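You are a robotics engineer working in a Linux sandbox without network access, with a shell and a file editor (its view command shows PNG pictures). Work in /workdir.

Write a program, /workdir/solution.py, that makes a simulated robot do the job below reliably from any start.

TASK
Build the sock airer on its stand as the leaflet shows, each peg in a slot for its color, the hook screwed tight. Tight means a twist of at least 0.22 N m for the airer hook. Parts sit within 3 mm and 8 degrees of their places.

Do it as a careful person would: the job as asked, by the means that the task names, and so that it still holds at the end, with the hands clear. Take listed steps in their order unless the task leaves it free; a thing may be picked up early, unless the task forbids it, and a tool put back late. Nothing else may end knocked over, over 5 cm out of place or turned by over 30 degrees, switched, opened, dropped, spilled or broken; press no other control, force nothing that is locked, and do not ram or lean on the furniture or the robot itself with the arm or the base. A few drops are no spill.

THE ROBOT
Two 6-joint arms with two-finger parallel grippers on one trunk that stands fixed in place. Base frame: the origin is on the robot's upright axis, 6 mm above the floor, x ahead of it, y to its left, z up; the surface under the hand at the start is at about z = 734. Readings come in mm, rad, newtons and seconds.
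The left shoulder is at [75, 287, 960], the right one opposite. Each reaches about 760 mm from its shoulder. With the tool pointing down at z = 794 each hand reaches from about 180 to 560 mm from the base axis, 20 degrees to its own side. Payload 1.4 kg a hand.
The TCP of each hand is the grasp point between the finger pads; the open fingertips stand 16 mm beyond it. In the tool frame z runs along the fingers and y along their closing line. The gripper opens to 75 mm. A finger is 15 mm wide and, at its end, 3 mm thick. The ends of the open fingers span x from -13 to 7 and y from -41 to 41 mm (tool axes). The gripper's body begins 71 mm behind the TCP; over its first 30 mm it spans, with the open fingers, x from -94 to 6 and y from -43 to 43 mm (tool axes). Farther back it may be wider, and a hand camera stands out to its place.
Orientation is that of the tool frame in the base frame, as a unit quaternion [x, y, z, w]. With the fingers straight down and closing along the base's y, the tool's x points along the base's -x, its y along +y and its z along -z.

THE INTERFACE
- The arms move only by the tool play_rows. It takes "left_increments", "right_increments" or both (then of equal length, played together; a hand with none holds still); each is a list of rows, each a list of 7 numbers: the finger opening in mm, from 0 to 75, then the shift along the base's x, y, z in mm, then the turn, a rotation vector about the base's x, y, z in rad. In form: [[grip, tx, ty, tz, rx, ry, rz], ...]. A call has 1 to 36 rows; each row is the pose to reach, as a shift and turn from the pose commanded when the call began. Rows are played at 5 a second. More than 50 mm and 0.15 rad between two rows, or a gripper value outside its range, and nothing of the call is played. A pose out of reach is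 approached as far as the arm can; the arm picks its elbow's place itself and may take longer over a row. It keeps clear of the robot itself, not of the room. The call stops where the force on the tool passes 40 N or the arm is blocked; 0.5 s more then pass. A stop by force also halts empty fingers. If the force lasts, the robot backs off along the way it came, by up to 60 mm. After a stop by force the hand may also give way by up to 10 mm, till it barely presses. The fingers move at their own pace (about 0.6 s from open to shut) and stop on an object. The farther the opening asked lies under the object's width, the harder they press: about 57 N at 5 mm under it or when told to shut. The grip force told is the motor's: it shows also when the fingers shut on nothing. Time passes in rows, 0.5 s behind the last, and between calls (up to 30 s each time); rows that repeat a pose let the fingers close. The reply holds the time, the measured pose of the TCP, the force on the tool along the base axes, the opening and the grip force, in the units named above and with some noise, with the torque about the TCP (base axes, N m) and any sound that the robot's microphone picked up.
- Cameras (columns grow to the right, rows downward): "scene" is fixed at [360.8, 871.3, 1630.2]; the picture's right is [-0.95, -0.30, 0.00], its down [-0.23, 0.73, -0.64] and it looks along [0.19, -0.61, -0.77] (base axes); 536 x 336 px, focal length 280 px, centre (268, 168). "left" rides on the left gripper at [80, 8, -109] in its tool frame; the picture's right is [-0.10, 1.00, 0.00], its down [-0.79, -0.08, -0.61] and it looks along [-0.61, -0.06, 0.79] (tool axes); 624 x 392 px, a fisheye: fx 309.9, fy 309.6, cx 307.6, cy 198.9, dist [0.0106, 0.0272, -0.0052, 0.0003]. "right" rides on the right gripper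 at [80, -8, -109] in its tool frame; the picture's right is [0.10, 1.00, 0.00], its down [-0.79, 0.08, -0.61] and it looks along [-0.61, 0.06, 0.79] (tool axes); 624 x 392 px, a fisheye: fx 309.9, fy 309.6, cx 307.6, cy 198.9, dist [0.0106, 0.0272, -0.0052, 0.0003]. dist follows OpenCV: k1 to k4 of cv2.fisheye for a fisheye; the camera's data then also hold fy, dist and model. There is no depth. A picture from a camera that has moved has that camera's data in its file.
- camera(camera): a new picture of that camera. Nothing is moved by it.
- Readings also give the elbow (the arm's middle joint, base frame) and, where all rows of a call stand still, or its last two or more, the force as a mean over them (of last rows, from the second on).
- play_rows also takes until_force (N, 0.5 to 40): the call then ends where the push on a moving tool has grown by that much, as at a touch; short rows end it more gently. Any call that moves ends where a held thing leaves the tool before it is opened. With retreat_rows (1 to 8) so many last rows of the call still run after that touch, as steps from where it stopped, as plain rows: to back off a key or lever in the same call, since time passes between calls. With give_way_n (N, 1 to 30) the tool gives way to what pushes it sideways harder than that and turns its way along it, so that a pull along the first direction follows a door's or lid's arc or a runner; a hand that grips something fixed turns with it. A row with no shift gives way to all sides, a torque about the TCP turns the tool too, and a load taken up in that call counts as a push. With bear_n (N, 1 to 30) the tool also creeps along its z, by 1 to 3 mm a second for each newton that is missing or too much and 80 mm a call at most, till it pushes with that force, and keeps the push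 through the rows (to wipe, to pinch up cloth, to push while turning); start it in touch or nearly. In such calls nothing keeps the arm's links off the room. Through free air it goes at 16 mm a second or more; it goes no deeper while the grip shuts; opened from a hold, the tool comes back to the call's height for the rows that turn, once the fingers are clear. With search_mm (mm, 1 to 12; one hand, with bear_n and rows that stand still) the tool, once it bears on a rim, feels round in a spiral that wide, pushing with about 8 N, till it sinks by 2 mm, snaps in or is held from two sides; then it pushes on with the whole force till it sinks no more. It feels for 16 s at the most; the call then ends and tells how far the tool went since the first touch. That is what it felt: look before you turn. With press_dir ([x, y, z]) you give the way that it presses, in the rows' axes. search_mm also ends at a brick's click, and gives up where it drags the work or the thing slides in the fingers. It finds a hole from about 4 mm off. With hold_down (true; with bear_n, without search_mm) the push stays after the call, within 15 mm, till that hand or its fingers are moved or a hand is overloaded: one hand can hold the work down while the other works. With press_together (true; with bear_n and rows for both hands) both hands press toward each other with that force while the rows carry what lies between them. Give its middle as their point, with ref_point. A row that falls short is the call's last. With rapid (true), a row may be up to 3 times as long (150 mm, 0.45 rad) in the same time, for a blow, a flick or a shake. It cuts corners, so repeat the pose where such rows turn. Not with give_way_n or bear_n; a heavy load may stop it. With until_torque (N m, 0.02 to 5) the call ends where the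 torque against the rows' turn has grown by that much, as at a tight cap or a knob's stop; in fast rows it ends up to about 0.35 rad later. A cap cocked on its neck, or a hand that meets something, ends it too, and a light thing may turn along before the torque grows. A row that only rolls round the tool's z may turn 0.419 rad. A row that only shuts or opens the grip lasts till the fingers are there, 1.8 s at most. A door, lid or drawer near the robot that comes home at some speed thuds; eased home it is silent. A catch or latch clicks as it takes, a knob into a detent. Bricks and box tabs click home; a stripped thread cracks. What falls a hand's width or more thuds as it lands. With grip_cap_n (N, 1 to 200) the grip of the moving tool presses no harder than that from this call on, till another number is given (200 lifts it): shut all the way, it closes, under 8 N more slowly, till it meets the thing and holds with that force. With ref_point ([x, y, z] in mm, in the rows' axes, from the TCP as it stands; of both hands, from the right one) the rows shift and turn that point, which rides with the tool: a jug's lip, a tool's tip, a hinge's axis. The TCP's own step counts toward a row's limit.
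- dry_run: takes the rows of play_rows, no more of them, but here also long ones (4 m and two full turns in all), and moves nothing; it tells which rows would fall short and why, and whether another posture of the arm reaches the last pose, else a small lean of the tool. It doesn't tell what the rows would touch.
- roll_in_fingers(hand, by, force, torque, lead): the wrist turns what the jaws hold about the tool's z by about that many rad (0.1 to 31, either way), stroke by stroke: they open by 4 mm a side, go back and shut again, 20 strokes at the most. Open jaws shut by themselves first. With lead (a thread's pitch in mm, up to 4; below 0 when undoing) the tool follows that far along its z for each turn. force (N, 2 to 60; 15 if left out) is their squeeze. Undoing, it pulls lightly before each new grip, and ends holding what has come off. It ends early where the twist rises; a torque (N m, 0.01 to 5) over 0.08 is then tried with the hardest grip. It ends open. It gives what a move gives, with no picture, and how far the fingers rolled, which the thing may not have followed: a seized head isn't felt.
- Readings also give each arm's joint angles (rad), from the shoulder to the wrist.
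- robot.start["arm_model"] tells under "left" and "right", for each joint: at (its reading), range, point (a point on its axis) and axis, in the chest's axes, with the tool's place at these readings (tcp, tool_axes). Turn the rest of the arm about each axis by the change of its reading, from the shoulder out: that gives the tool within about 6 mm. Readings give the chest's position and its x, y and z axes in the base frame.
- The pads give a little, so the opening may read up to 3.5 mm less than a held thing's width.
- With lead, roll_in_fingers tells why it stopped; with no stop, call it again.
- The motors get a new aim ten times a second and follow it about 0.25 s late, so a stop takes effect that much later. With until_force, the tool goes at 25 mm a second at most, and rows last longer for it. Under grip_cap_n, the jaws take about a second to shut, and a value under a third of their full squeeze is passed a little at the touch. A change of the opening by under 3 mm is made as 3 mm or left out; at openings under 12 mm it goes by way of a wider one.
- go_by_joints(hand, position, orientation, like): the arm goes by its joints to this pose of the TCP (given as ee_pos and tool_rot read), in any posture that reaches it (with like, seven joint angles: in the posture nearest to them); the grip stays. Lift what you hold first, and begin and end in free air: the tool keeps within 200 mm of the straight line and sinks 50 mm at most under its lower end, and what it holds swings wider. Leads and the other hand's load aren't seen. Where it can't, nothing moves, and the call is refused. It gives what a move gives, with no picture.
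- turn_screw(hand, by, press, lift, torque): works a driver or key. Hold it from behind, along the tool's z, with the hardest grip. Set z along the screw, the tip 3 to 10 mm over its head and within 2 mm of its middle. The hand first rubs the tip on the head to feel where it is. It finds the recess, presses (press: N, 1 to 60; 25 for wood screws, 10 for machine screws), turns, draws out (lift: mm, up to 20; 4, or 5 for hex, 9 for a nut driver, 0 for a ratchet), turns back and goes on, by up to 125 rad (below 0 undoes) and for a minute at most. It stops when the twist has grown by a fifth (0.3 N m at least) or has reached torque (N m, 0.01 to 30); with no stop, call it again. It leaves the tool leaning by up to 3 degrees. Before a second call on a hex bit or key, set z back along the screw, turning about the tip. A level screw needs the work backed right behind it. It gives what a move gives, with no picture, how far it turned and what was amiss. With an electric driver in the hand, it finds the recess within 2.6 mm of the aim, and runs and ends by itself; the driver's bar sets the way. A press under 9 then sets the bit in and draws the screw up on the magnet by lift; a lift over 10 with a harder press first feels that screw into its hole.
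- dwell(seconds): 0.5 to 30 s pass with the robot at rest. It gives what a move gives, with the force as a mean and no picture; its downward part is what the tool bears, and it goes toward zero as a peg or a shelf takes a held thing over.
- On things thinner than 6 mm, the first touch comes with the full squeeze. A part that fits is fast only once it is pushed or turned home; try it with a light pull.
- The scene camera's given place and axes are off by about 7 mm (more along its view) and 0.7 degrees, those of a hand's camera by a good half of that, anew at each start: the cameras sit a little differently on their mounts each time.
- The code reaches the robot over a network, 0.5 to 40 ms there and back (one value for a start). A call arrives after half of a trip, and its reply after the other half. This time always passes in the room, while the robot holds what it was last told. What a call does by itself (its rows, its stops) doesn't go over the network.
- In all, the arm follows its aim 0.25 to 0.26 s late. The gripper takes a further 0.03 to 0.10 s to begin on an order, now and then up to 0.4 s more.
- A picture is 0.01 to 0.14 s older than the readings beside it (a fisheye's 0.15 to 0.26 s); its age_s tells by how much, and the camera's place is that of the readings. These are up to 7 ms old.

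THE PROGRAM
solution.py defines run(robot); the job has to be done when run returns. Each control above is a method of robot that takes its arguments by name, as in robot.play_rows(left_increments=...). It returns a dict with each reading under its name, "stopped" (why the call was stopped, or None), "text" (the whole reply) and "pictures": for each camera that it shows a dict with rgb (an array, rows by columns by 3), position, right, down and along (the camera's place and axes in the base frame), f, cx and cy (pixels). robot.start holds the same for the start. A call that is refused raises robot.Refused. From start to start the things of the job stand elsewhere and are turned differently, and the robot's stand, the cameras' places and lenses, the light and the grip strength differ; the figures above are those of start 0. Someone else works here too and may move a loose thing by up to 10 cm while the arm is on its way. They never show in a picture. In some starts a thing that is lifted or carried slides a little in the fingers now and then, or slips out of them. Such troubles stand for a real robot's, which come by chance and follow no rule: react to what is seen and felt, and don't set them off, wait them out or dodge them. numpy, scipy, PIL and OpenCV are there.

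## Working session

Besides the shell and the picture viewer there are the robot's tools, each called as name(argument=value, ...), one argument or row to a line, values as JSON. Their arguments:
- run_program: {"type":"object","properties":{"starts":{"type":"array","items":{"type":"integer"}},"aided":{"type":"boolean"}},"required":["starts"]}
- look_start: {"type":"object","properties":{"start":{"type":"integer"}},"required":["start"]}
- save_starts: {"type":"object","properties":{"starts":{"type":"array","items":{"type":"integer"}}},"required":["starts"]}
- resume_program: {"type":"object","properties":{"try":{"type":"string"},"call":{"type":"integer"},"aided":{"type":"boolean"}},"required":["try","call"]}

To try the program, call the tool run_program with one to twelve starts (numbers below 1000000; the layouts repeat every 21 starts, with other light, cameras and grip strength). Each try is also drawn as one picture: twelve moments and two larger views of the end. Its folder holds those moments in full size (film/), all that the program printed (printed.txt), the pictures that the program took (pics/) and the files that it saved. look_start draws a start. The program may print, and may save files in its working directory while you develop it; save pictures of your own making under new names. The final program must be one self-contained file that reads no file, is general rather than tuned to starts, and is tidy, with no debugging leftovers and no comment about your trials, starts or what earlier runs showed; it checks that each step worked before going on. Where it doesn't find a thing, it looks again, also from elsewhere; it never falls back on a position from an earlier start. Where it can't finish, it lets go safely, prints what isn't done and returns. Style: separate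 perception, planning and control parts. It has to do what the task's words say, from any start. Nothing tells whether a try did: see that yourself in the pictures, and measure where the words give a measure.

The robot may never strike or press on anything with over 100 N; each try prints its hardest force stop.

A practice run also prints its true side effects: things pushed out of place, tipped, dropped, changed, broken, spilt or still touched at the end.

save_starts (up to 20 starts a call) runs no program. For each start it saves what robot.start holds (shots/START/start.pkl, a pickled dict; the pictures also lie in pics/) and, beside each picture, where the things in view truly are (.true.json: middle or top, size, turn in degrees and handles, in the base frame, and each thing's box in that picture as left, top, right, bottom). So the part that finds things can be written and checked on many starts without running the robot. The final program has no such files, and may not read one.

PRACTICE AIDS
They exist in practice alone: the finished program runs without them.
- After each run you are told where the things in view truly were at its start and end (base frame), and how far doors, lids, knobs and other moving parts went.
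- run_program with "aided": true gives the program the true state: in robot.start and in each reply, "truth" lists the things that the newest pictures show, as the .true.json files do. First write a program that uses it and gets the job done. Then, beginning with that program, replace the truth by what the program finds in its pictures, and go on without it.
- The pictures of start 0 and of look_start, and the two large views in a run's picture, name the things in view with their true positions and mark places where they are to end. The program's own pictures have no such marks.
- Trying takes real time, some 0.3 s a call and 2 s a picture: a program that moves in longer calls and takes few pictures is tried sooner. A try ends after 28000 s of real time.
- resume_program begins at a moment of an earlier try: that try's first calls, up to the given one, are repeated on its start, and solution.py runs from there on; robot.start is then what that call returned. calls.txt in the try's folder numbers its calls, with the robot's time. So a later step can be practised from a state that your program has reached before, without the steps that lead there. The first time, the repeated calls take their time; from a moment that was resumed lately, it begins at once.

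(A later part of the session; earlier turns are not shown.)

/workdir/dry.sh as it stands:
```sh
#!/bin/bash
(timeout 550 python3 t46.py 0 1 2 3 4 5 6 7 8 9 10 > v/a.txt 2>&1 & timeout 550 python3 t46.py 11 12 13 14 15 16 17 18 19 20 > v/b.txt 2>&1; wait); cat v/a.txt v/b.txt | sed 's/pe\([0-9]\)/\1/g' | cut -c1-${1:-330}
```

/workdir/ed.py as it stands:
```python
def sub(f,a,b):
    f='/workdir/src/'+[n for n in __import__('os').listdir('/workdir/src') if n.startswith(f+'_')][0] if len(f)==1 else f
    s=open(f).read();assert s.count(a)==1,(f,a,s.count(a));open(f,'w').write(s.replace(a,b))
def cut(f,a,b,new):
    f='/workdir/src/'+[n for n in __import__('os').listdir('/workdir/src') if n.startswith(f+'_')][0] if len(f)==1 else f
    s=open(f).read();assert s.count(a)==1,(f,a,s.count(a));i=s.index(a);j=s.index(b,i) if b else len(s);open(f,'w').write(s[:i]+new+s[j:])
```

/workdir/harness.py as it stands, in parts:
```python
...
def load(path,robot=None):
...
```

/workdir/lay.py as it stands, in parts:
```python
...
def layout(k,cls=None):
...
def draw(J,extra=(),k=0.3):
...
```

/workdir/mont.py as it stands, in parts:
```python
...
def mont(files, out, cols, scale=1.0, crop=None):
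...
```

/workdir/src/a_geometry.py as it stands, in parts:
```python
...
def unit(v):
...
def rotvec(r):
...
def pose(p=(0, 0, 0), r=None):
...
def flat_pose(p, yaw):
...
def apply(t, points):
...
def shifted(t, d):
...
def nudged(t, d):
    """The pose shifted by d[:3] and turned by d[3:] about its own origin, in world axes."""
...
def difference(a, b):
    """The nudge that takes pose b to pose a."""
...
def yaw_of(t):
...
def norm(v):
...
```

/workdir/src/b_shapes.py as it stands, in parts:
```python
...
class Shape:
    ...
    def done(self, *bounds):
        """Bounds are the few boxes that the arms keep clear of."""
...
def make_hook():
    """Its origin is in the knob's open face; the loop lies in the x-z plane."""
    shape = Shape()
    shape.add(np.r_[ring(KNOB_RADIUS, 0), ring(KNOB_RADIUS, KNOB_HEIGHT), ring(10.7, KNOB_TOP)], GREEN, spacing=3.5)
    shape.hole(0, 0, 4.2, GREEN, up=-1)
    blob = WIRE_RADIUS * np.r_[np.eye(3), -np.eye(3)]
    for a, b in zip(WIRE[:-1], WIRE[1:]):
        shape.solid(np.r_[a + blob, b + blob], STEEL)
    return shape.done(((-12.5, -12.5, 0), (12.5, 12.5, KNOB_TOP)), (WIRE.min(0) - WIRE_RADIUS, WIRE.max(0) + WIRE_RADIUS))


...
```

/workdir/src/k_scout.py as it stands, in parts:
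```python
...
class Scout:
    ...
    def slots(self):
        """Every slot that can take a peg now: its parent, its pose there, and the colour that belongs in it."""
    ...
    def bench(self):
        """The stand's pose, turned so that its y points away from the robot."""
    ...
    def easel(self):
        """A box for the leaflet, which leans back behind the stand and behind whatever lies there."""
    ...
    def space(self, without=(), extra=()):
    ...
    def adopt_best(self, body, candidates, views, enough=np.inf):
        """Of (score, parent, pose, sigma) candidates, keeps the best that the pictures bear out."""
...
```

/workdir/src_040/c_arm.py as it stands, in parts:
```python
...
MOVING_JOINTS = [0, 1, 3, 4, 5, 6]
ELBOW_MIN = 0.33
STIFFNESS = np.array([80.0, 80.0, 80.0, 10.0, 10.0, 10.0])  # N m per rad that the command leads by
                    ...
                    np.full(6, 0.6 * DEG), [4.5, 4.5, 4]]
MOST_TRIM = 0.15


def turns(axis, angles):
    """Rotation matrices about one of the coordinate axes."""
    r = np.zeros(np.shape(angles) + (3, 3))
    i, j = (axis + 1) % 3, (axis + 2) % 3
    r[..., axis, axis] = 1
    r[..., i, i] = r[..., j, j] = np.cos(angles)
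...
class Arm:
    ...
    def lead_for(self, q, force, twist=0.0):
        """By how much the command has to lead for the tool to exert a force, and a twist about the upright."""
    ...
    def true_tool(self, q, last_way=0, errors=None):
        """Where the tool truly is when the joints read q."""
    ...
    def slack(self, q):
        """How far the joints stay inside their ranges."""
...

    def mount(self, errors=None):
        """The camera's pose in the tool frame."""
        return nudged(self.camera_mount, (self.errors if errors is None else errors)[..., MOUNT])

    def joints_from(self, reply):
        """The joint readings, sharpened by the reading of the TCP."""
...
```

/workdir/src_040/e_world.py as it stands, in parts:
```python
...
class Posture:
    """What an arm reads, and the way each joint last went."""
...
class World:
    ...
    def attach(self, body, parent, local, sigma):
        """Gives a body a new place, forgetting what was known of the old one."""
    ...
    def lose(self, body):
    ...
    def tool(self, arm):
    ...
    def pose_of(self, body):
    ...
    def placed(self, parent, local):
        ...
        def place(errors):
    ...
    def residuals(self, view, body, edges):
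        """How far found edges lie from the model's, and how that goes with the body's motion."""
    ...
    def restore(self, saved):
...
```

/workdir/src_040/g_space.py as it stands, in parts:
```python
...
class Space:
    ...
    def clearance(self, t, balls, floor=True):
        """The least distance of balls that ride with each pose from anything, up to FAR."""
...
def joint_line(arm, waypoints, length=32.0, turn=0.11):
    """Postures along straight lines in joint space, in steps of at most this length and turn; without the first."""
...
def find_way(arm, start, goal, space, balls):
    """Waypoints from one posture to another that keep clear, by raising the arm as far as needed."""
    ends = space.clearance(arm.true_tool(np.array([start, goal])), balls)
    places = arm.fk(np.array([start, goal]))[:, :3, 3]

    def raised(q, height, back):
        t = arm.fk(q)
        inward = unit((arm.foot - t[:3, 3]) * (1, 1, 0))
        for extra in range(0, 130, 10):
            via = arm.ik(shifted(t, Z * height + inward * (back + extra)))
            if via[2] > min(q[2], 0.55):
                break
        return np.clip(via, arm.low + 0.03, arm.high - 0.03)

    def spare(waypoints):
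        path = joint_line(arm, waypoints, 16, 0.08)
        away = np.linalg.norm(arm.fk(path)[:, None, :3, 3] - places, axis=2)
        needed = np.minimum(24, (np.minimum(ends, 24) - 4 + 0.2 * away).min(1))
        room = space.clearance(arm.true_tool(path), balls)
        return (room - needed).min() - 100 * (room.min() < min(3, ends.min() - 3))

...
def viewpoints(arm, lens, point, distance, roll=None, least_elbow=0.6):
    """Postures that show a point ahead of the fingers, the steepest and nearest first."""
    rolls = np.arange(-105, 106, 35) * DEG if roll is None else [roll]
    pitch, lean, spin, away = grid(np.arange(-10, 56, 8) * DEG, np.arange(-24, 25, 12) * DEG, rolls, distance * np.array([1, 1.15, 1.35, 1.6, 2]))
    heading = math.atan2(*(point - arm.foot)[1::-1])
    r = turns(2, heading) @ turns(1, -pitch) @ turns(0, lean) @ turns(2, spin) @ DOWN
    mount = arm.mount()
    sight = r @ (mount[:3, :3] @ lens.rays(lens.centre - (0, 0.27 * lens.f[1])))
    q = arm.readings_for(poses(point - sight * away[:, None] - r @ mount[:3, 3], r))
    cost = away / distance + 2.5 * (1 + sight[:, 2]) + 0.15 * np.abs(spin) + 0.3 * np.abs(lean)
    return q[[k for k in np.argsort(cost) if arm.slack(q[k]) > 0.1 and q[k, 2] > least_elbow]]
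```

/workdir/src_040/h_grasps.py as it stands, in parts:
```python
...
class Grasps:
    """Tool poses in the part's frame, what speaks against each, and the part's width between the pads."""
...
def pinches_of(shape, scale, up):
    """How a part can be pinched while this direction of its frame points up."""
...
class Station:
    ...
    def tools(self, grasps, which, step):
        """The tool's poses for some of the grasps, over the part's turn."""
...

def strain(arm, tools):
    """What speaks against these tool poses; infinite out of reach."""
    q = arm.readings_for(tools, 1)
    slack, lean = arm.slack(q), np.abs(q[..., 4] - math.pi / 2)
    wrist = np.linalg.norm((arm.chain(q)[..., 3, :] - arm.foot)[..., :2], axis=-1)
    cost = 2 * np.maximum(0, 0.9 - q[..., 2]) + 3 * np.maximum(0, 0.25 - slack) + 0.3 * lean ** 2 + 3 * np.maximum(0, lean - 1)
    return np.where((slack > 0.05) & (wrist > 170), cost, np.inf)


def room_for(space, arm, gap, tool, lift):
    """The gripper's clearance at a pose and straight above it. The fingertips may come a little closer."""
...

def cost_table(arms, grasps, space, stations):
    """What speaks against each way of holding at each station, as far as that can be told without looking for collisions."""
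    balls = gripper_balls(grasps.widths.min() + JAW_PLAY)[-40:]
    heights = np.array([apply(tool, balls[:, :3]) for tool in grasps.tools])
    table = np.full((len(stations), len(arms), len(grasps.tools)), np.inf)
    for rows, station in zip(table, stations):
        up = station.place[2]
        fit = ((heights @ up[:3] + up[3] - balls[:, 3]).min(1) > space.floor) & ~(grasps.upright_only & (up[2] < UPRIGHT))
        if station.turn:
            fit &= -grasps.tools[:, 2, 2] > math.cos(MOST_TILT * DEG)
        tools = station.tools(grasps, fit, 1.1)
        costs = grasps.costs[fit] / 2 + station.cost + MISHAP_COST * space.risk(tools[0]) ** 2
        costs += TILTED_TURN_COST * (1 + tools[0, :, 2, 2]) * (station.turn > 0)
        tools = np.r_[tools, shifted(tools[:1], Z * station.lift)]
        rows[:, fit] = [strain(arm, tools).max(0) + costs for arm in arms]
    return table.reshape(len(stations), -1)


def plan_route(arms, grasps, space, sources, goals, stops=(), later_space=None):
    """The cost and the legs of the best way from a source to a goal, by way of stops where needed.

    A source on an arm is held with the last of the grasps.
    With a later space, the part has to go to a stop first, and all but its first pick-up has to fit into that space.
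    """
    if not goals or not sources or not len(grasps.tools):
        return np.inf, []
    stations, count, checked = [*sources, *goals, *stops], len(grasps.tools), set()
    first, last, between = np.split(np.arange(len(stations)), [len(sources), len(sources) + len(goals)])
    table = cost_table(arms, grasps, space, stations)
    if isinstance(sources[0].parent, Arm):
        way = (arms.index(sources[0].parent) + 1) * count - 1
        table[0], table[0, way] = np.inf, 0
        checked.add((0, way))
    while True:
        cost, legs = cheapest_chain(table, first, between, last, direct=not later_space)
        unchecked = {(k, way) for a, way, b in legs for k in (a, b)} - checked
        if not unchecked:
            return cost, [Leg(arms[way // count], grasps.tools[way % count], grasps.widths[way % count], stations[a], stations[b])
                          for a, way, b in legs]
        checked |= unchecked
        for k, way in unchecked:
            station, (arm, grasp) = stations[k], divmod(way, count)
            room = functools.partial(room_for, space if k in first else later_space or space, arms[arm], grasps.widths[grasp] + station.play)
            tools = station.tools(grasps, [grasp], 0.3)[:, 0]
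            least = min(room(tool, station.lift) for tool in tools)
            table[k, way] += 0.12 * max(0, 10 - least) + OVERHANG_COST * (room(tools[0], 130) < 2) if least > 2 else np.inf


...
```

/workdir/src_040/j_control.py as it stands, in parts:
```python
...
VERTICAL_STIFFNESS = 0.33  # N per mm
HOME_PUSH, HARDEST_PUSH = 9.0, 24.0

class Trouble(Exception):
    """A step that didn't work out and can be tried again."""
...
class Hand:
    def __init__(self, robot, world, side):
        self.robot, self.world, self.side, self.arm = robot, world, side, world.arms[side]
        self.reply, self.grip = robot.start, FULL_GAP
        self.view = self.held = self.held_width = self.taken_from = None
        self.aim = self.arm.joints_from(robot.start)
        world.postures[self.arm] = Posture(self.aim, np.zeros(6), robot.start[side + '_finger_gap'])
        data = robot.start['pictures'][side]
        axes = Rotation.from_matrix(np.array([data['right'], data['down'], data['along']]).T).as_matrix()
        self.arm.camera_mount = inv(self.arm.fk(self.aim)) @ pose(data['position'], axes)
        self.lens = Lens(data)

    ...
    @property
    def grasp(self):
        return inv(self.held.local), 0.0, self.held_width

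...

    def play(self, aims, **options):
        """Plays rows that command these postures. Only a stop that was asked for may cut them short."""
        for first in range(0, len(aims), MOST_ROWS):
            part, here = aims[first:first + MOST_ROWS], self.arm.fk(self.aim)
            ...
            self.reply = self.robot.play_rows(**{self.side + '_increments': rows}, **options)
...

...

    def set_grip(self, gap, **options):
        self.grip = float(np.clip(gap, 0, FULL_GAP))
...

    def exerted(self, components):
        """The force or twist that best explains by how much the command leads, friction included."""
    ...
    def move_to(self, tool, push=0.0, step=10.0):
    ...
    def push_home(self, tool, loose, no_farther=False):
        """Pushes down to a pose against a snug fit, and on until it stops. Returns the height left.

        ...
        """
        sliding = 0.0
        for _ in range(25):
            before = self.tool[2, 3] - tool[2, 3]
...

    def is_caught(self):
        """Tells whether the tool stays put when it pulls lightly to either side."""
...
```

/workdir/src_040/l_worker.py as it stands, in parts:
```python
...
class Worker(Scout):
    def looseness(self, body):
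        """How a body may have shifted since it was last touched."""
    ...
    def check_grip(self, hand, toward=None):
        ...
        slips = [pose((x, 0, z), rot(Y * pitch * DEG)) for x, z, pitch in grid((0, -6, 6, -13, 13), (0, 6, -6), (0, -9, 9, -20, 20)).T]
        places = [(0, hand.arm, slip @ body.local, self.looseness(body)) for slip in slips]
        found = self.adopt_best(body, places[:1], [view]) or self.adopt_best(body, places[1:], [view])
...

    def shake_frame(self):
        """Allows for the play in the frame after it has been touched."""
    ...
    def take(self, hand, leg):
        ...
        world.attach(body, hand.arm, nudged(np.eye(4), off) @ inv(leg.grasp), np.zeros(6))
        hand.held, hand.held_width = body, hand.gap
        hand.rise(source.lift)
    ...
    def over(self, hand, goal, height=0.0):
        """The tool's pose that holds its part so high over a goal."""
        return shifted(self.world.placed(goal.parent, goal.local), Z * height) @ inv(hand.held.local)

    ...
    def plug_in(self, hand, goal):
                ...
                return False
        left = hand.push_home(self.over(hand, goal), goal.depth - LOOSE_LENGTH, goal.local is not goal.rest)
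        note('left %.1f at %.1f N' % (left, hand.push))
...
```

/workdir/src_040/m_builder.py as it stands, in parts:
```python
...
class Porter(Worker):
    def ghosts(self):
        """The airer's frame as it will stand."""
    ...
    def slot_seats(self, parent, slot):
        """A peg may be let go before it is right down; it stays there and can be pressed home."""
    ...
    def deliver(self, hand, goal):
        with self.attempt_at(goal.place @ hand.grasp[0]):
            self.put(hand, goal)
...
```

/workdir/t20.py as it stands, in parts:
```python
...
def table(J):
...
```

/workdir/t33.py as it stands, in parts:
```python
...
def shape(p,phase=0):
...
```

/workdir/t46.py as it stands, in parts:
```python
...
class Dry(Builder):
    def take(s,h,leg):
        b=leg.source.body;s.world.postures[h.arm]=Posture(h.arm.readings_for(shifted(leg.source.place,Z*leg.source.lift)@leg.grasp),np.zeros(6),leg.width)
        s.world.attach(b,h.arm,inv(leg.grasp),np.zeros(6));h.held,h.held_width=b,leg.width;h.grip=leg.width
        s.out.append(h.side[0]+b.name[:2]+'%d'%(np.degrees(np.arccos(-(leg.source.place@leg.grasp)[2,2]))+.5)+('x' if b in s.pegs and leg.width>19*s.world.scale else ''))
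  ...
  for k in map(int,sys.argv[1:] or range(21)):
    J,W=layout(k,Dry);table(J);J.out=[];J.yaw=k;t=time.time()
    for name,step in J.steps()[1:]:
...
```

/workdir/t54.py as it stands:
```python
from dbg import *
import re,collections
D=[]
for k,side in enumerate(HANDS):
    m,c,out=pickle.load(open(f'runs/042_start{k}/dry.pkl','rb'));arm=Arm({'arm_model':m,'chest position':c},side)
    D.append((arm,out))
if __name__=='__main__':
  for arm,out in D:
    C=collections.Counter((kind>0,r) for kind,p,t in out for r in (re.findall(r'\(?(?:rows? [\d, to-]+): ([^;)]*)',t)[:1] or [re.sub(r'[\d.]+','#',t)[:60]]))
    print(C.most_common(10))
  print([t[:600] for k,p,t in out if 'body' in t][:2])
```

```bash
cd /workdir && cp -r src src_042 && cat > e.py <<'E'
from ed import *
sub('c','''MOST_TRIM = 0.15
''','''MOST_TRIM = 0.15

# The robot's own bulk: the middle and half size of the trunk's slab, and balls about the wrist's joints and, in the tool frame, the left hand.
SLAB = np.array([(0, 0, 827), (151, 421, 25)])
BASE_RADIUS, UPPER_ARM_RADIUS, WRIST_RADII = 37.0, 33.0, (58.0, 47.0)
HAND_BULK = np.array([(-27, 0, -80, 53), (85, 8, -122, 30), (-68, 46, -59, 35), (-68, -46, -59, 35),
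                      (-10, 45, -55, 37), (-10, -45, -55, 37), (-2, 37, 3, 25), (-2, -37, 3, 25)])
''')
sub('c','''    def mount(self, errors=None):''','''    def self_room(self, q):
        """How far wrist and hand keep from the trunk, the arm's base and the upper arm."""
        t, chain = self.fk(q), self.chain(q)
        hand = (HAND_BULK[:, :3] * (1, self.sign, 1)) @ np.swapaxes(t[..., :3, :3], -1, -2) + t[..., None, :3, 3]
        points, shoulder = np.concatenate([chain[..., 2:, :], hand], -2), chain[..., :1, :]

        def from_limb(limb):
            along = np.clip(((points - shoulder) * limb).sum(-1, keepdims=True) / (limb * limb).sum(-1, keepdims=True), 0, 1)
            return np.linalg.norm(points - shoulder - along * limb, axis=-1)

        room = np.min([np.linalg.norm(np.maximum(np.abs(points - SLAB[0]) - SLAB[1], 0), axis=-1),
                       from_limb(-80 * Z) - BASE_RADIUS, from_limb(chain[..., 1:2, :] - shoulder) - UPPER_ARM_RADIUS], 0)
        return (room - np.r_[WRIST_RADII, HAND_BULK[:, 3]]).min(-1)

    def mount(self, errors=None):''')
sub('h','''    wrist = np.linalg.norm((arm.chain(q)[..., 3, :] - arm.foot)[..., :2], axis=-1)
    cost = 2 * np.maximum(0, 0.9 - q[..., 2]) + 3 * np.maximum(0, 0.25 - slack) + 0.3 * lean ** 2 + 3 * np.maximum(0, lean - 1)
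    return np.where((slack > 0.05) & (wrist > 170), cost, np.inf)''','''    wrist, room = np.linalg.norm((arm.chain(q)[..., 3, :] - arm.foot)[..., :2], axis=-1), np.zeros(slack.shape)
    room[slack > 0] = arm.self_room(q[slack > 0])
    cost = 2 * np.maximum(0, 0.9 - q[..., 2]) + 3 * np.maximum(0, 0.25 - slack) + 0.3 * lean ** 2 + 3 * np.maximum(0, lean - 1)
    return np.where((slack > 0.05) & (wrist > 170) & (room > 25), cost + 0.04 * np.maximum(0, 60 - room), np.inf)''')
sub('g','''    return q[[k for k in np.argsort(cost) if arm.slack(q[k]) > 0.1 and q[k, 2] > least_elbow]]''','''    q = q[np.argsort(cost)]
    return q[(arm.slack(q) > 0.1) & (q[:, 2] > least_elbow) & (arm.self_room(q) > 40)]''')
sub('g','''    ends = space.clearance(arm.true_tool(np.array([start, goal])), balls)
    places''','''    def room_at(postures):
        return np.minimum(space.clearance(arm.true_tool(postures), balls), arm.self_room(postures))

    ends = room_at(np.array([start, goal]))
    places''')
sub('g','''        room = space.clearance(arm.true_tool(path), balls)
''','''        room = room_at(path)
''')
sub('g','''        inward = unit((arm.foot - t[:3, 3]) * (1, 1, 0))
        for extra in range(0, 130, 10):
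            via = arm.ik(shifted(t, Z * height + inward * (back + extra)))''','''        inward = (arm.foot - t[:3, 3]) * (1, 1, 0)
        back = np.clip(norm(inward) - 340, 0, back)
        for extra in range(0, 130, 10):
            via = arm.ik(shifted(t, Z * height + unit(inward) * (back + extra)))''')
sub('j','''        self.view = self.held = self.held_width = self.taken_from = None
        self.aim = self.arm.joints_from(robot.start)''','''        self.view = self.held = self.held_width = self.first_hold = self.taken_from = None
        self.aim, self.aim_is_sure = self.arm.joints_from(robot.start), True''')
cut('j','''    def play(self, aims''','''    def set_grip''','''    def read(self, reply, commanded=()):
        """Takes in the reply to a move through these postures."""
        before, q = self.world.postures[self.arm], self.arm.joints_from(reply)
        last_way = before.last_way
        for step in (np.diff(commanded, axis=0) if np.abs(q - before.q).max() > 0.05 and len(commanded) > 1 else [q - before.q]):
            last_way = np.clip(last_way + step / 0.0015, -1, 1)
        self.reply, self.world.postures[self.arm] = reply, Posture(q, last_way, reply[self.side + '_finger_gap'])
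        if reply['stopped'] or 'out of reach' in reply['text']:
            self.aim, self.aim_is_sure = q - self.arm.lead_for(q, reply[self.side + '_ft_force']), False
        if self.held and self.gap < self.held_width - 4.5:
            body, self.held = self.held, None
            self.world.lose(body)
            raise Trouble(f'the {body.name} slipped out of the fingers')

    def play(self, aims, **options):
        """Plays rows that command these postures. Only a stop that was asked for may cut them short."""
        for first in range(0, len(aims), MOST_ROWS):
            part, here = aims[first:first + MOST_ROWS], self.arm.fk(self.aim)
            rows = [[float(self.grip), *difference(t, here).tolist()] for t in self.arm.fk(part)]
            reply = self.robot.play_rows(**{self.side + '_increments': rows}, **options)
            self.aim = part[-1]
            self.read(reply, part)
            if reply['stopped'] and 'until_torque' in options:
                return
            if reply['stopped']:
                raise Trouble(reply['stopped'])

    def realign(self):
        """After a stop or a shortfall the robot's command is known only roughly; this sets it anew, in free air."""
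        if not self.aim_is_sure or norm(self.exerted([0, 1, 2])) > 8:
            q, t = self.q, self.arm.fk(self.q)
            with contextlib.suppress(self.robot.Refused):
                reply = self.robot.go_by_joints(hand=self.side, position=t[:3, 3].tolist(), like=list(self.reply[self.side + '_joint angles']),
                                                orientation=Rotation.from_matrix(t[:3, :3]).as_quat().tolist())
                note('realigned', (self.arm.joints_from(reply) - q) / DEG)
                self.aim, self.aim_is_sure = q, True
                self.read(reply)

    def travel(self, waypoints):
        self.realign()
        path = joint_line(self.arm, [self.aim, *waypoints[1:]])
        self.play(np.r_[path[:-1], np.linspace(path[-2] if len(path) > 1 else self.aim, path[-1], 6)[[3, 5]]])
        self.realign()
        if norm((self.arm.fk(self.q) - self.arm.fk(path[-1]))[:3, 3]) > 30:
            raise Trouble(f'the {self.side} arm fell short')

''')
cut('j','''        sliding = 0.0
''','''    def is_caught''','''        sliding, wiggles = 0.0, 0
        for _ in range(20):
            before = self.tool[2, 3] - tool[2, 3]
            self.move_to(shifted(tool, Z * (before - 9)), max(self.push, 1.0), 3.5)
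            height = self.tool[2, 3] - tool[2, 3]
            sliding = self.push if before - height > 3 and height > -4 else sliding
            enough = max(HOME_PUSH, sliding + 4) if height < 1 else HARDEST_PUSH if height < loose else 7.0
            if self.push > enough or height < (3 if no_farther else -12):
                break
            if height > 3 and before - height < 4 and self.push > HOME_PUSH and wiggles < 2:
                self.rub(tool, 5.0, 3.0)
                note('wiggled at %.1f' % height, 'to %.1f' % (self.tool[2, 3] - tool[2, 3]))
                wiggles += 1
        return height

''')
sub('j','9.0, 24.0','9.0, 20.0')
cut('l','''        places = [(0, hand.arm, slip @ body.local''','''    def shake_frame''','''        slips += [pose(r=rot(Y * side * pitch * DEG)) for side in (-1, 1) for pitch in range(30, 100, 10)]
        places = [(0, hand.arm, slip @ hand.first_hold, self.looseness(body)) for slip in slips]
        found = self.adopt_best(body, places[:1], [view]) or self.adopt_best(body, places[1:], [view])
        moved = np.abs(world.residuals(view, body, edges)[0]).max(initial=0)
        note('    grip', found, '%.1f px' % moved, difference(body.local, places[0][2]) / np.r_[1, 1, 1, DEG, DEG, DEG])
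        if moved < SLIP_PIXELS:
            world.restore(before)
        elif moved > 6 * SLIP_PIXELS:
            hand.first_hold = body.local

''')
sub('l','hand.held, hand.held_width = body, hand.gap','hand.held, hand.held_width, hand.first_hold = body, hand.gap, body.local')
E
python3 e.py && python3 - <<'E'
from t54 import *
arm=D[0][0];d=np.load('v/sc.npz');B,OK=d['B'],d['OK'][::6];B=B[B[:,0]<75*DEG];OK=OK[OK[:,0]<75*DEG]
print(arm.foot,arm.shoulder)
print(np.percentile(arm.self_room(B),[1,10,50,90,97,99,100]),np.percentile(arm.self_room(OK),[0,.1,1]),arm.self_room(B[0]))
E
./dry.sh 400
```

```text
[ 59.9 300.    0. ] (20.00096998656606+960j)
[-18.8  -7.1  -0.9   3.3   6.8   9.7  16.7] [-36.3 -17.9  -2.5] 0.19099646611252297
0 23s lho4_ lho40_ rco24_ | lsp16_ rsp48 | lcr32 lcr32 lcr40 | rco48 | lho28T100 screw l36/138 | l35^3.1 l48 l59^3.1 l47x r28 l20 r36 | l52^2.8 l56^3.1 l52^2.8 l36 l49 r27 | r48 l51x |
1 33s lho44_ lcr16_ rco48_ | lsp16 | lcr16 lcr16 lcr48 | rco40 | lho12T175 screw l12/191 | l24 l44 l36 r41 r14 l20 r15 | l45^2.8 l35 r44 r31 l44 r17 | r20 r16R l24 |
2 29s rho12_ | lsp16 | lcr16 lcr16 lcr24 | rco48 | rho44T100 screw l12/191 | l20 l28 l45 l16 r16 l40 | l20 l36 l31 l16 r14 r49x | r21 l44 |
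3 37s lho12_ lho36_ DRAGcr(10,-33)l DRAGcr(10,-33)l DRAGcr(-21,-21)l lco32_ | lsp16 | lcr16 lcr0 lcr40 | lco24 | lho8T175 screw l12/191 | l20 l19 l16 l8^3.1 l4 l20 | l12 l20 l19 l16^3.1 l17 l13 | l13 l13 |
4 22s lho4_ lho52_ | lsp16 | lcr16 lcr16 lcr16 | rco40 | lho4T175 screw l12/191 | l20 l31 l43 l24 r20 r15 l16 | l53x l20 l36 l16 r14 r52x | r24 l43 |
5 32s rho36_ DRAGco(-33,-125)r | lsp8 | lcr16 lcr16 lcr40 | rco48 | rho44T70 screw l12/191 | l21 l31 l25 l46 r35 r16R l20 | l33^3.1 l35 l46 l19 r23 l32 | r41 r17R l16 |
6 14s lho40_ | lsp16 | lcr24 lcr32 lcr32 | rco48 | lho8T175 screw l12/191 | l23 l27 l28 l46 l42 r16R l20 | l35 l36 l38 l31 r23 l50 | r34 r18R l12 |
7 20s lho48_ DRAGco(0,30)r lco48_ | lsp0 | lcr16 lcr16 lcr16 | lco16 | lho4T175 screw l12/191 | l23 l43 l35 l55 r27 r14 l16 | l40^2.5 l28 l45 r36 r16 r58x | r48 l60 |
8 23s DRAGho(-53,53)l lho36_ lcr16_ | lsp16 | lcr24 lcr24 lcr40 | rco48 | lho12T175 screw l12/191 | l28 l35 l29 l45 l46 r15R l20 | l38 l35 l43 l20 l37 l49 | l31x r41 |
9 27s rho20_ rho16_ | lsp32 | lcr16 lcr16 lcr32 | rco40 | rho44T100 screw l12/191 | l24 r37 l35 r36 r15 l55 | l41^2.8 r43 l45 r26 r15 r48x | r21 r16R l24 |
10 24s lho36_ DRAGco(-45,0)r | lsp16 | lcr16 lcr16 lcr32 | rco48 | lho4T175 screw l12/191 | l24 l19 l28 l45 l39 r24 l20 | l32 l28 l37 l20 r24 l29 | r33 r18R l12 |
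11 46s DRAGho(-65,-112)l rho12_ rcr24_ | lsp16 | lcr24 rcr24 lcr32 | rco24 | rho44T135 screw l12/191 | l28 l47 r28 r22 r16 r45x | l41^2.5 r37 l49^2.5 r15 r15 r33 | r16 r15R l32 |
12 34s rho16_ rho36_ rco48_ | lsp0 | lcr16 lcr16 lcr16 | rco48 | rho44T70 screw l12/191 | l29 l44 l36 l59 r35 r16R l24 | l40 l38 l44 l51 r26 r59x^2.8 | l50x r52 |
13 56s rho12_ rco32_ | lsp48 | lcr32 lcr24 lcr40 | rco48 | rho44T100 screw l48/126 | DRAGpe(-34,0)r DRAGpe(-34,0)r DRAGpe(-34,0)r DRAGpe(-34,0)r DRAGpe(-34,0)r DRAGpe(-34,0)r DRAGpe(-34,0)l DRAGpe(-34,0)l DRAGpe(-34,0)r DRAGpe(-34,0)l DRAGpe(-34,0)l DRAGpe(-34,0)l STUCK it takes too many moves l57^3.1 r15 l48 r51^2.3 r32 r51x r16 | r35 r24 l52x |
14 122s DRAGho(2,-34)r DRAGho(2,-34)r DRAGho(2,-34)r DRAGho(2,-34)r DRAGho(2,-34)r DRAGho(2,-34)r DRAGho(2,-34)r DRAGco(6,34)r DRAGco(6,34)r DRAGco(6,34)r DRAGco(6,34)r DRAGco(6,34)r DRAGco(6,34)r DRAGco(6,34)r DRAGho(-91,-91)r DRAGho(-84,-84)r DRAGco(6,34)r DRAGco(6,34)r DRAGco(6,34)r DRAGco(6,34)l DRAGco(6,34)r DRAGco(6,34)r DRAGco(6,34)r | lsp48 | lcr32 lcr32 lcr48 | DRAGco(0,-60)NO DRAGco(6,34
15 38s rho0_ lcr16_ | lsp40 | lcr24 lcr24 lcr24 | rco24 | rho44T135 screw l12/191 | l27 r27 l48 r23 l39 r15 | l36 l37 r36 r16 r35 r17 | r16 r12R l32 |
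16 69s DRAGho(31,115)NO DRAGho(14,3)l lho48_ DRAGco(-7,-28)r DRAGco(-14,3)r DRAGco(-31,-115)r rco16_ | lsp16_ rsp48 | lcr32 lcr40 lcr48 | rco48 | lho36T70 screw l48/120 | DRAGpe(-34,3)r DRAGpe(-34,3)r DRAGpe(-34,3)r DRAGpe(-34,3)r DRAGpe(-34,3)l DRAGpe(-34,3)r DRAGpe(-34,3)l DRAGpe(-34,3)r DRAGpe(-34,3)l DRAGpe(-34,3)l DRAGpe(-34,3)NO DRAGpe(34,-3)NO DRAGpe(-3,-34)NO DRAGpe(3,34)NO STUCK no hand g
17 36s lho4_ lho36_ | lsp8 | lcr16 lcr0 lcr32 | lco48 | lho4T175 screw l12/191 | l18 l29 l20 l18 l23 l45 | l14 l21 l27 l20 l18 l29 | l17 l27 |
18 36s rho16_ rcr40_ lco48_ | lsp16 | lcr16 lcr16 rcr48_ lcr16 | lco16 | rho44T100 screw l12/191 | l24 l39 l36 r40 l55 r15 | l36^2.3 l44 l45 r29 l47 r11 | r24 r16R l20 |
19 16s lho36_ lcr32_ | lsp32 | lcr16 lcr40 lcr32 | rco40 | lho28T100 screw l40/150 | r64x l39 r36 r27 r14 r47 | l53^3.1 r15 l44 r45 r17 r16 r44 | r24 r12R l48 |
20 16s rho44_ lco48_ | lsp16 | lcr16 lcr16 lcr24 | rco24 | rho28T70 screw l12/191 | l24 l32 l47 r31 l36 r16 | l32^3.1 l44 l44 r23 l24 l46 | l36 r15 |
```

```bash
cd /workdir && cat lay.py && cat > t60.py <<'E'
from t20 import *
for k in range(21):
    J,W=layout(k,Builder);b=J.bench();r=W.pose_of(J.rack)
    far=[apply(b,W.scale*np.array([x,y,101])) for y in (60,115) for x in (-100,0,100)]
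    print(k,'s %.2f'%W.scale,'tab %.0f'%W.table,'stand',b[:2,3].round(),'%.0f'%(yaw_of(b)/DEG),'rack',r[:2,3].round(),'%.0f'%(yaw_of(r)/DEG),'far dist',' '.join('%.0f/%.0f'%tuple(norm((p-a.foot)[:2]) for a in W.arms.values()) for p in far))
E
python3 t60.py; grep "^1[346] " v/b.txt | sed 's/DRAGpe([-0-9,]*)[a-zA-Z]* //g; s/DRAGco(6,34). //g' | cut -c1-700
```

```text
from dbg import *
def survey_dir(k): return sorted(glob.glob(f'/workdir/runs/00[89]_start{k}')+glob.glob(f'/workdir/runs/010_start{k}'))[-1]
def layout(k,cls=None):
    f=f'/workdir/v/start{k}.pkl'
    if not os.path.exists(f): pickle.dump(pickle.load(open(survey_dir(k)+'/log.pkl','rb'))[0],open(f,'wb'))
    class R: start=pickle.load(open(f,'rb'));Refused=ZeroDivisionError
    J=(cls or Scout)(R);W=J.world;x,cov,bs=pickle.load(open(f'/workdir/v/w{k}.pkl','rb'))
    if k in(9,17):
        bs=list(bs);i=[n for n,_ in bs].index('spine');a,b=bs[i][1],bs[i+3][1];bs[i]=('spine',b);bs[i+3]=('bar',shifted(a,a[:3,0]*np.sign(a[0,0])*30))
    X0=W.x.copy();X0[W.SCALE],X0[W.HEIGHT]=x[84:86];W.set_state(X0);pegs=iter(J.pegs);bars=iter(J.bars)
    for name,local in bs:
        b=next(pegs) if name=='peg' else next(bars) if name=='bar' else getattr(J,name)
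        W.attach(b,J.rack if name=='peg' else None,local,ON_TABLE)
    h=pickle.load(open(f'/workdir/v/hook{k}.pkl','rb'));c=apply(h,Z*8)
    yaw={8:-83*DEG,16:165*DEG}.get(k,math.atan2(h[1,2],h[0,2]))
    W.attach(J.hook,None,resting(HOOK,W.scale,rot(Z*yaw)@lying(HOOK,70*DEG),c[:2]),ROLLED_ABOUT)
    return J,W
def draw(J,extra=(),k=0.3):
    W=J.world;im=np.full((int(1000*k),int(1600*k),3),255,np.uint8)
    P=lambda p:np.c_[(950-p[:,1])*k,(950-p[:,0])*k]
    for a in W.arms.values():
        for r in (500,600,690): cv2.circle(im,tuple(P(a.foot[None])[0].astype(int)),int(r*k),(225,225,225),1)
    for sh,t,s in [W.solid(b) for b in W.bodies]:
        for piece,m in zip(sh.pieces,sh.material): cv2.fillConvexPoly(im,cv2.convexHull((8*P(apply(t,piece*s))).astype(np.int32)),tuple((COLOURS[m][::-1]*230).tolist()),cv2.LINE_AA,3)
    for sh,t,s in extra:
        cv2.polylines(im,[cv2.convexHull((8*P(apply(t,np.vstack(sh.pieces)*s))).astype(np.int32))],True,(200,0,200),1,cv2.LINE_AA,3)
    return im
def ghosts(J):
    W=J.world;sp=W.placed(J.stand,pose((0,0,75)))
    return [(SPINE,sp,W.scale)]+[(BAR,sp@W.sized(flat_pose((x,0,14),math.pi/2)),W.scale) for x in(-100,0,100)]+[(COVER,sp@W.sized(pose((0,0,26))),W.scale)]
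if __name__=='__main__':
    ims=[]
    for k in range(21):
        J,W=layout(k);im=draw(J,ghosts(J),0.25);cv2.putText(im,'%d s%.2f'%(k,W.scale),(3,14),0,0.5,(0,0,0),1);ims.append(im[20:230])
    mont(ims,'v/m.png',4)
0 s 1.00 tab 737 stand [568. 117.] -96 rack [ 452. -199.] -96 far dist 586/771 599/700 627/638 640/809 652/742 679/683
1 s 0.98 tab 733 stand [497.  82.] -96 rack [ 385. -233.] -96 far dist 521/693 544/622 583/560 575/729 595/662 631/604
2 s 0.95 tab 738 stand [432. 149.] -88 rack [ 365. -179.] -88 far dist 429/692 454/623 497/561 480/727 503/661 542/603
3 s 1.00 tab 738 stand [239. 506.] -47 rack [401. 213.] -47 far dist 356/933 333/876 339/826 408/977 388/923 393/876
4 s 1.08 tab 742 stand [419. 168.] -84 rack [ 372. -164.] -84 far dist 412/713 441/636 493/569 471/754 496/681 543/619
5 s 1.07 tab 737 stand [495. 184.] -90 rack [ 414. -140.] -90 far dist 500/773 512/695 546/625 558/812 570/738 600/673
6 s 0.93 tab 739 stand [498. 158.] -96 rack [ 382. -157.] -96 far dist 507/741 515/669 540/602 558/773 566/704 588/641
7 s 0.96 tab 735 stand [493. 148.] -84 rack [ 447. -185.] -84 far dist 482/730 511/669 556/616 534/770 560/712 601/663
8 s 0.92 tab 732 stand [531. 165.] -97 rack [ 414. -148.] -97 far dist 539/768 545/698 565/633 590/800 595/732 614/671
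9 s 1.05 tab 743 stand [473.  90.] -92 rack [ 381. -233.] -92 far dist 491/688 521/614 569/551 548/728 575/659 619/600
10 s 0.95 tab 733 stand [488. 171.] -94 rack [ 382. -149.] -95 far dist 494/746 503/673 529/605 546/778 554/708 578/644
11 s 0.94 tab 735 stand [481.  38.] -96 rack [ 365. -277.] -96 far dist 518/646 547/581 590/524 568/682 595/621 635/568
12 s 0.96 tab 736 stand [534. 150.] -89 rack [ 459. -177.] -89 far dist 532/762 552/697 587/641 585/800 603/739 635/686
13 s 0.94 tab 730 stand [573.  35.] -92 rack [ 482. -287.] -92 far dist 599/715 629/660 672/615 649/756 678/705 717/663
14 s 1.02 tab 739 stand [576.  85.] -90 rack [ 493. -240.] -91 far dist 590/756 617/694 659/643 645/800 670/742 709/693
15 s 0.94 tab 740 stand [467.  41.] -94 rack [ 366. -279.] -94 far dist 498/637 532/573 579/518 548/673 579/613 622/562
16 s 0.96 tab 741 stand [589.  53.] -96 rack [ 473. -261.] -96 far dist 617/742 638/680 673/628 669/781 689/723 721/674
17 s 0.99 tab 738 stand [443. 269.] -85 rack [392. -62.] -85 far dist 440/800 443/725 468/656 494/835 497/763 519/698
18 s 1.01 tab 742 stand [478. 106.] -93 rack [ 382. -215.] -93 far dist 493/699 518/626 560/562 548/736 570/668 609/609
19 s 1.02 tab 737 stand [512.  18.] -93 rack [ 415. -304.] -93 far dist 550/665 587/602 639/551 604/708 638/649 686/602
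20 s 0.95 tab 745 stand [452.  82.] -95 rack [ 344. -235.] -95 far dist 475/657 501/587 543/524 526/692 550/625 589/567
13 56s rho12_ rco32_ | lsp48 | lcr32 lcr24 lcr40 | rco48 | rho44T100 screw l48/126 | STUCK it takes too many moves lpe57^3.1 rpe15 lpe48 rpe51^2.3 rpe32 rpe51x rpe16 | rpe35 rpe24 lpe52x |
14 122s DRAGho(2,-34)r DRAGho(2,-34)r DRAGho(2,-34)r DRAGho(2,-34)r DRAGho(2,-34)r DRAGho(2,-34)r DRAGho(2,-34)r DRAGho(-91,-91)r DRAGho(-84,-84)r | lsp48 | lcr32 lcr32 lcr48 | DRAGco(0,-60)NO DRAGco(6,34)NO DRAGco(-6,-34)NO DRAGco(-34,6)NO DRAGco(34,-6)NO STUCK no hand gets at the cover strip rho44T70 screw l44/132 | lpe56^3.1 lpe36 rpe26 rpe52^2.8 rpe45 rpe33 rpe28x lpe28 | STUCK it takes too many moves lpe68x^2.8 rpe38x |
16 69s DRAGho(31,115)NO DRAGho(14,3)l lho48_ DRAGco(-7,-28)r DRAGco(-14,3)r DRAGco(-31,-115)r rco16_ | lsp16_ rsp48 | lcr32 lcr40 lcr48 | rco48 | lho36T70 screw l48/120 | STUCK no hand gets at the peg lpe56^2.8 rpe19 lpe52^2.3 rpe57^2.8 rpe45 rpe20 rpe58x | rpe53 rpe20R lpe48x |
```

```bash
cd /workdir && cat > t61.py <<'E'
from t20 import *
import sys
def built(k,yaw=0):
    J,W=layout(k,Builder);table(J)
    W.attach(J.spine,J.stand,SPINE_SEAT,SEATED);W.attach(J.cover,J.spine,COVER_SEAT,SEATED);W.attach(J.hook,J.spine,HOOK_SEAT@flat_pose((0,0,0),yaw),SEATED)
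    for b,s in zip(J.bars,BAR_SEATS): W.attach(b,J.spine,s,SEATED)
    return J,W
if __name__=='__main__':
  for k in map(int,sys.argv[1:]):
    J,W=built(k);G=Grasps.of(pinches_of(PEGS[BLUE],W.scale,Z));arms=list(J.hands)
    for parent,slot,col in J.slots():
        p=(inv(J.bench())@W.placed(parent,slot))[:3,3]
        if not col or p[1]<20: continue
        seats=J.slot_seats(parent,slot);T=cost_table(arms,G,J.space(),seats);out=[]
        for yaw in range(0,180,30):
            J.hook.local=HOOK_SEAT@flat_pose((0,0,0),yaw*DEG);sp=J.space();best=(-99,'')
            for i,w in np.argwhere(np.isfinite(T)):
                a,g=divmod(w,len(G.tools));t=seats[i].place@G.tools[g]
                best=max(best,(room_for(sp,arms[a],G.widths[g]+12,t,seats[i].lift),'%s%.0f%s^%.0f'%(arms[a].side[0],np.degrees(np.arccos(-t[2,2])),'x'*int(G.widths[g]>19*W.scale),(seats[i].local-seats[i].rest)[2,3])))
            out.append('%.0f %s'%best)
        print(k,p[:2].round(),np.isfinite(T).sum(),' | '.join(out))
E
python3 t61.py 0 13 14 16 19
```

```text
0 [ 0. 60.] 80 10 l36^34 | 7 l36^34 | 8 l36^34 | 13 l36^34 | 8 l36^34 | 7 l36^34
0 [  0. 114.] 50 16 l48^34 | 11 l48^34 | 5 l48^34 | 5 l48^34 | 10 l48^34 | 16 l48^34
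0 [100.  60.] 100 39 l48^34 | 39 l48^34 | 39 l48^34 | 39 l48^34 | 39 l48^34 | 39 l48^34
0 [100. 114.] 50 24 l56^34 | 24 l56^34 | 24 l56^34 | 24 l56^34 | 24 l56^34 | 24 l56^34
0 [-100.   60.] 90 39 l48^34 | 39 l48^34 | 39 l48^34 | 39 l48^34 | 39 l48^34 | 39 l48^34
0 [-100.  114.] 60 39 l48^34 | 39 l48^34 | 39 l48^34 | 39 l48^34 | 39 l48^34 | 39 l48^34
13 [-0. 57.] 100 2 l44^34 | 1 l44^34 | 4 r52^34 | 12 l44^34 | 4 r52^34 | 1 l44^34
13 [ -0. 108.] 40 18 l56^34 | 13 l56^34 | 7 l56^34 | 6 l56^34 | 10 l56^34 | 13 l56^34
13 [94. 57.] 100 38 r48^34 | 38 r48^34 | 38 r48^34 | 38 r48^34 | 38 r48^34 | 38 r48^34
13 [ 94. 108.] 40 33 r52^34 | 33 r52^34 | 33 r52^34 | 33 r52^34 | 33 r52^34 | 33 r52^34
13 [-94.  57.] 80 38 l48^34 | 38 l48^34 | 38 l48^34 | 38 l48^34 | 38 l48^34 | 38 l48^34
13 [-94. 108.] 58 38 l48^34 | 38 l48^34 | 38 l48^34 | 38 l48^34 | 38 l48^34 | 38 l48^34
14 [ 0. 61.] 66 3 l44^34 | 0 l44^34 | 4 l44^34 | 12 l44^34 | 4 l44^34 | 0 l44^34
14 [  0. 118.] 40 10 l52^34 | 5 l52^34 | -1 l52^34 | 0 l52^34 | 7 l52^34 | 11 l52^34
14 [102.  61.] 82 40 r48^34 | 40 r48^34 | 40 r48^34 | 40 r48^34 | 40 r48^34 | 40 r48^34
14 [102. 118.] 30 14 r60^34 | 14 r60^34 | 14 r60^34 | 14 r60^34 | 14 r60^34 | 14 r60^34
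14 [-102.   61.] 80 40 l48^34 | 40 l48^34 | 40 l48^34 | 40 l48^34 | 40 l48^34 | 40 l48^34
14 [-102.  118.] 50 40 l48^34 | 40 l48^34 | 40 l48^34 | 40 l48^34 | 40 l48^34 | 40 l48^34
16 [ 0. 57.] 70 2 l44^34 | 1 l44^34 | 4 l52^34 | 12 l48^34 | 4 l52^25 | 1 l44^34
16 [  0. 110.] 30 17 l56^34 | 12 l56^34 | 5 l56^34 | 5 l56^34 | 10 l56^34 | 13 l56^34
16 [96. 57.] 80 38 r48^34 | 38 r48^34 | 38 r48^34 | 38 r48^34 | 38 r48^34 | 38 r48^34
16 [ 96. 110.] 30 23 r56^34 | 23 r56^34 | 23 r56^34 | 23 r56^34 | 23 r56^34 | 23 r56^34
16 [-96.  57.] 70 38 l48^34 | 38 l48^34 | 38 l48^34 | 38 l48^34 | 38 l48^34 | 38 l48^34
16 [-96. 110.] 40 34 l52^34 | 34 l52^34 | 34 l52^34 | 34 l52^34 | 34 l52^34 | 34 l52^34
19 [ 0. 61.] 214 29 r64x^34 | 24 r64x^34 | 21 r64x^34 | 22 r64x^34 | 26 r64x^34 | 29 r64x^34
19 [  0. 118.] 90 12 l48^34 | 11 r52^34 | 7 r52^34 | 1 l48^34 | 7 l52^34 | 13 l48^34
19 [102.  61.] 280 40 r48^34 | 40 r48^34 | 40 r48^34 | 40 r48^34 | 40 r48^34 | 40 r48^34
19 [102. 118.] 80 40 r48^34 | 40 r48^34 | 40 r48^34 | 40 r48^34 | 40 r48^34 | 40 r48^34
19 [-102.   61.] 110 40 l48^34 | 40 l48^34 | 40 l48^34 | 40 l48^34 | 40 l48^34 | 40 l48^34
19 [-102.  118.] 70 40 l48^34 | 40 l48^34 | 40 l48^34 | 40 l48^34 | 40 l48^34 | 40 l48^34
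```

```bash
cd /workdir && cat > e.py <<'E'
from ed import *
sub('b','''    return shape.done(((-12.5, -12.5, 0), (12.5, 12.5, KNOB_TOP)), (WIRE.min(0) - WIRE_RADIUS, WIRE.max(0) + WIRE_RADIUS))''',
'''    loop = [((-x, -1.5, bottom), (x, 1.5, top)) for x, bottom, top in ((7, KNOB_TOP, 72), (12.5, 42, 68), (17, 47, 62))]
    return shape.done(((-12.5, -12.5, 0), (12.5, 12.5, KNOB_TOP)), *loop)''')
E
python3 e.py; sed -i 's/if not col or p\[1\]<20: continue/if not col or p[1]<20 or abs(p[0])>20: continue/' t61.py; python3 t61.py 13 14 16 19
```

```text
13 [-0. 57.] 100 9 l44^34 | 6 l44^34 | 7 l44^34 | 13 l44^34 | 7 l44^34 | 6 l44^34
13 [ -0. 108.] 40 19 l56^34 | 17 l56^34 | 13 l56^34 | 13 l56^34 | 15 l56^34 | 17 l56^34
14 [ 0. 61.] 66 9 l44^34 | 7 l44^34 | 7 l44^34 | 14 l44^34 | 7 l44^34 | 7 l44^34
14 [  0. 118.] 40 11 l52^34 | 8 l52^34 | 4 l52^34 | 4 l52^34 | 9 l52^34 | 12 l52^34
16 [ 0. 57.] 70 8 l44^34 | 6 l44^34 | 8 l44^34 | 13 l44^34 | 8 l44^34 | 6 l44^34
16 [  0. 110.] 30 18 l56^34 | 15 l56^34 | 12 l56^34 | 11 l56^34 | 15 l56^34 | 17 l56^34
19 [ 0. 61.] 214 30 r56x^34 | 26 r64x^34 | 23 r64x^34 | 23 r64x^34 | 26 r64x^34 | 29 r64x^34
19 [  0. 118.] 90 13 l48^34 | 12 r52^34 | 9 r52^34 | 4 l52^34 | 9 l52^34 | 14 l48^34
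```

```bash
cd /workdir && cat > e.py <<'E'
from ed import *
sub('c','ELBOW_MIN = 0.33','ELBOW_MIN = 0.25')
sub('h','''def strain(arm, tools):
    """What speaks against these tool poses; infinite out of reach."""''','''def strain(arm, tools, reserve=1.0):
    """What speaks against these tool poses; infinite out of reach. The reserve is for a part that shifts in the fingers."""''')
sub('h','''    return np.where((slack > 0.05) & (wrist > 170) & (room > 25), cost + 0.04 * np.maximum(0, 60 - room), np.inf)''',
'''    within = (slack > 0.02 + 0.04 * reserve) & (q[..., 2] > ELBOW_MIN + 0.13 * reserve) & (wrist > 170) & (room > 17 + 8 * reserve)
    return np.where(within, cost + 0.04 * np.maximum(0, 60 - room), np.inf)''')
sub('h','def cost_table(arms, grasps, space, stations):','def cost_table(arms, grasps, space, stations, reserve):')
sub('h','[strain(arm, tools).max(0) + costs','[strain(arm, tools, reserve).max(0) + costs')
sub('h','''    table = cost_table(arms, grasps, space, stations)
    if isinstance(sources[0].parent, Arm):''','''    reserve = not isinstance(sources[0].parent, Arm)
    table = cost_table(arms, grasps, space, stations, reserve)
    if not reserve:''')
sub('h','''            table[k, way] += 0.12 * max(0, 10 - least) + OVERHANG_COST * (room(tools[0], 130) < 2) if least > 2 else np.inf''',
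'''            cost = 0.12 * max(0, 10 - least) + OVERHANG_COST * (room(tools[0], 130) < min(2, least - 2))
            table[k, way] += cost if least > 3 * reserve - 1 else np.inf''')
sub('j','''self.first_hold = self.taken_from = None''','''self.planned = self.first_hold = self.taken_from = None''')
sub('j','''    def grasp(self):
        return inv(self.held.local), 0.0, self.held_width''','''    def hold(self):
        """The tool's pose in the held part's frame. A peg may lean about its tip, so that the tool keeps the attitude planned for it."""
        tool, tip = inv(self.held.local), -Z * PEG_REACH * self.world.scale
        lean = rotvec(self.planned[:3, :3] @ tool[:3, :3].T) * (self.held.shape in PEGS.values())
        return pose(tip, rot(unit(lean) * min(norm(lean), MOST_LEAN))) @ pose(-tip) @ tool

    @property
    def grasp(self):
        return self.hold, 0.0, self.held_width''')
sub('j','''HOME_PUSH, HARDEST_PUSH = 9.0, 20.0''','''HOME_PUSH, HARDEST_PUSH = 9.0, 20.0
MOST_LEAN = 4 * DEG''')
sub('l','hand.held, hand.held_width, hand.first_hold = body, hand.gap, body.local','hand.held, hand.held_width, hand.planned, hand.first_hold = body, hand.gap, leg.grasp, body.local')
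sub('l','Z * height) @ inv(hand.held.local)','Z * height) @ hand.hold')
sub('m','goal.place @ hand.grasp[0]','goal.place @ hand.hold')
sub('l','''        left = hand.push_home(self.over(hand, goal), goal.depth - LOOSE_LENGTH, goal.local is not goal.rest)''',
'''        cap_to_slot = (self.world.placed(goal.parent, goal.local) - self.over(hand, goal) @ hand.held.local)[:3, 3]
        part_way = goal.local is not goal.rest
        left = hand.push_home(shifted(self.over(hand, goal), cap_to_slot / (1 + part_way)), goal.depth - LOOSE_LENGTH, part_way)''')
sub('t46.py','h.held,h.held_width=b,leg.width;','h.held,h.held_width,h.planned=b,leg.width,leg.grasp;b.local=nudged(np.eye(4),s.rng.normal(size=6)*(1.5,0,1.5,0,.03,0)*(b in s.pegs))@b.local;')
sub('t46.py','J.out=[];','J.out=[];J.rng=np.random.default_rng(k);')
sub('t61.py','J.space(),seats)','J.space(),seats,1)')
E
python3 e.py; python3 - <<'E'
from t20 import *
ims=[]
for k in (14,16,3,5):
    J,W=layout(k,Builder);table(J);im=draw(J,J.ghosts(),0.6);t,h=J.easel();P=lambda p:np.c_[(950-p[:,1])*.6,(950-p[:,0])*.6]
    e=apply(t,np.array([[-300,-100,-200],[300,-100,-200]]));cv2.polylines(im,[P(e).astype(np.int32)],False,(0,0,255),1)
    cv2.polylines(im,[cv2.convexHull(P(J.top.xy[J.table_top]).astype(np.int32))],True,(0,160,0),1)
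    ims.append(im[20:560,60:860])
mont(ims,'v/m.png',2)
E
```

```text
(no output)
```

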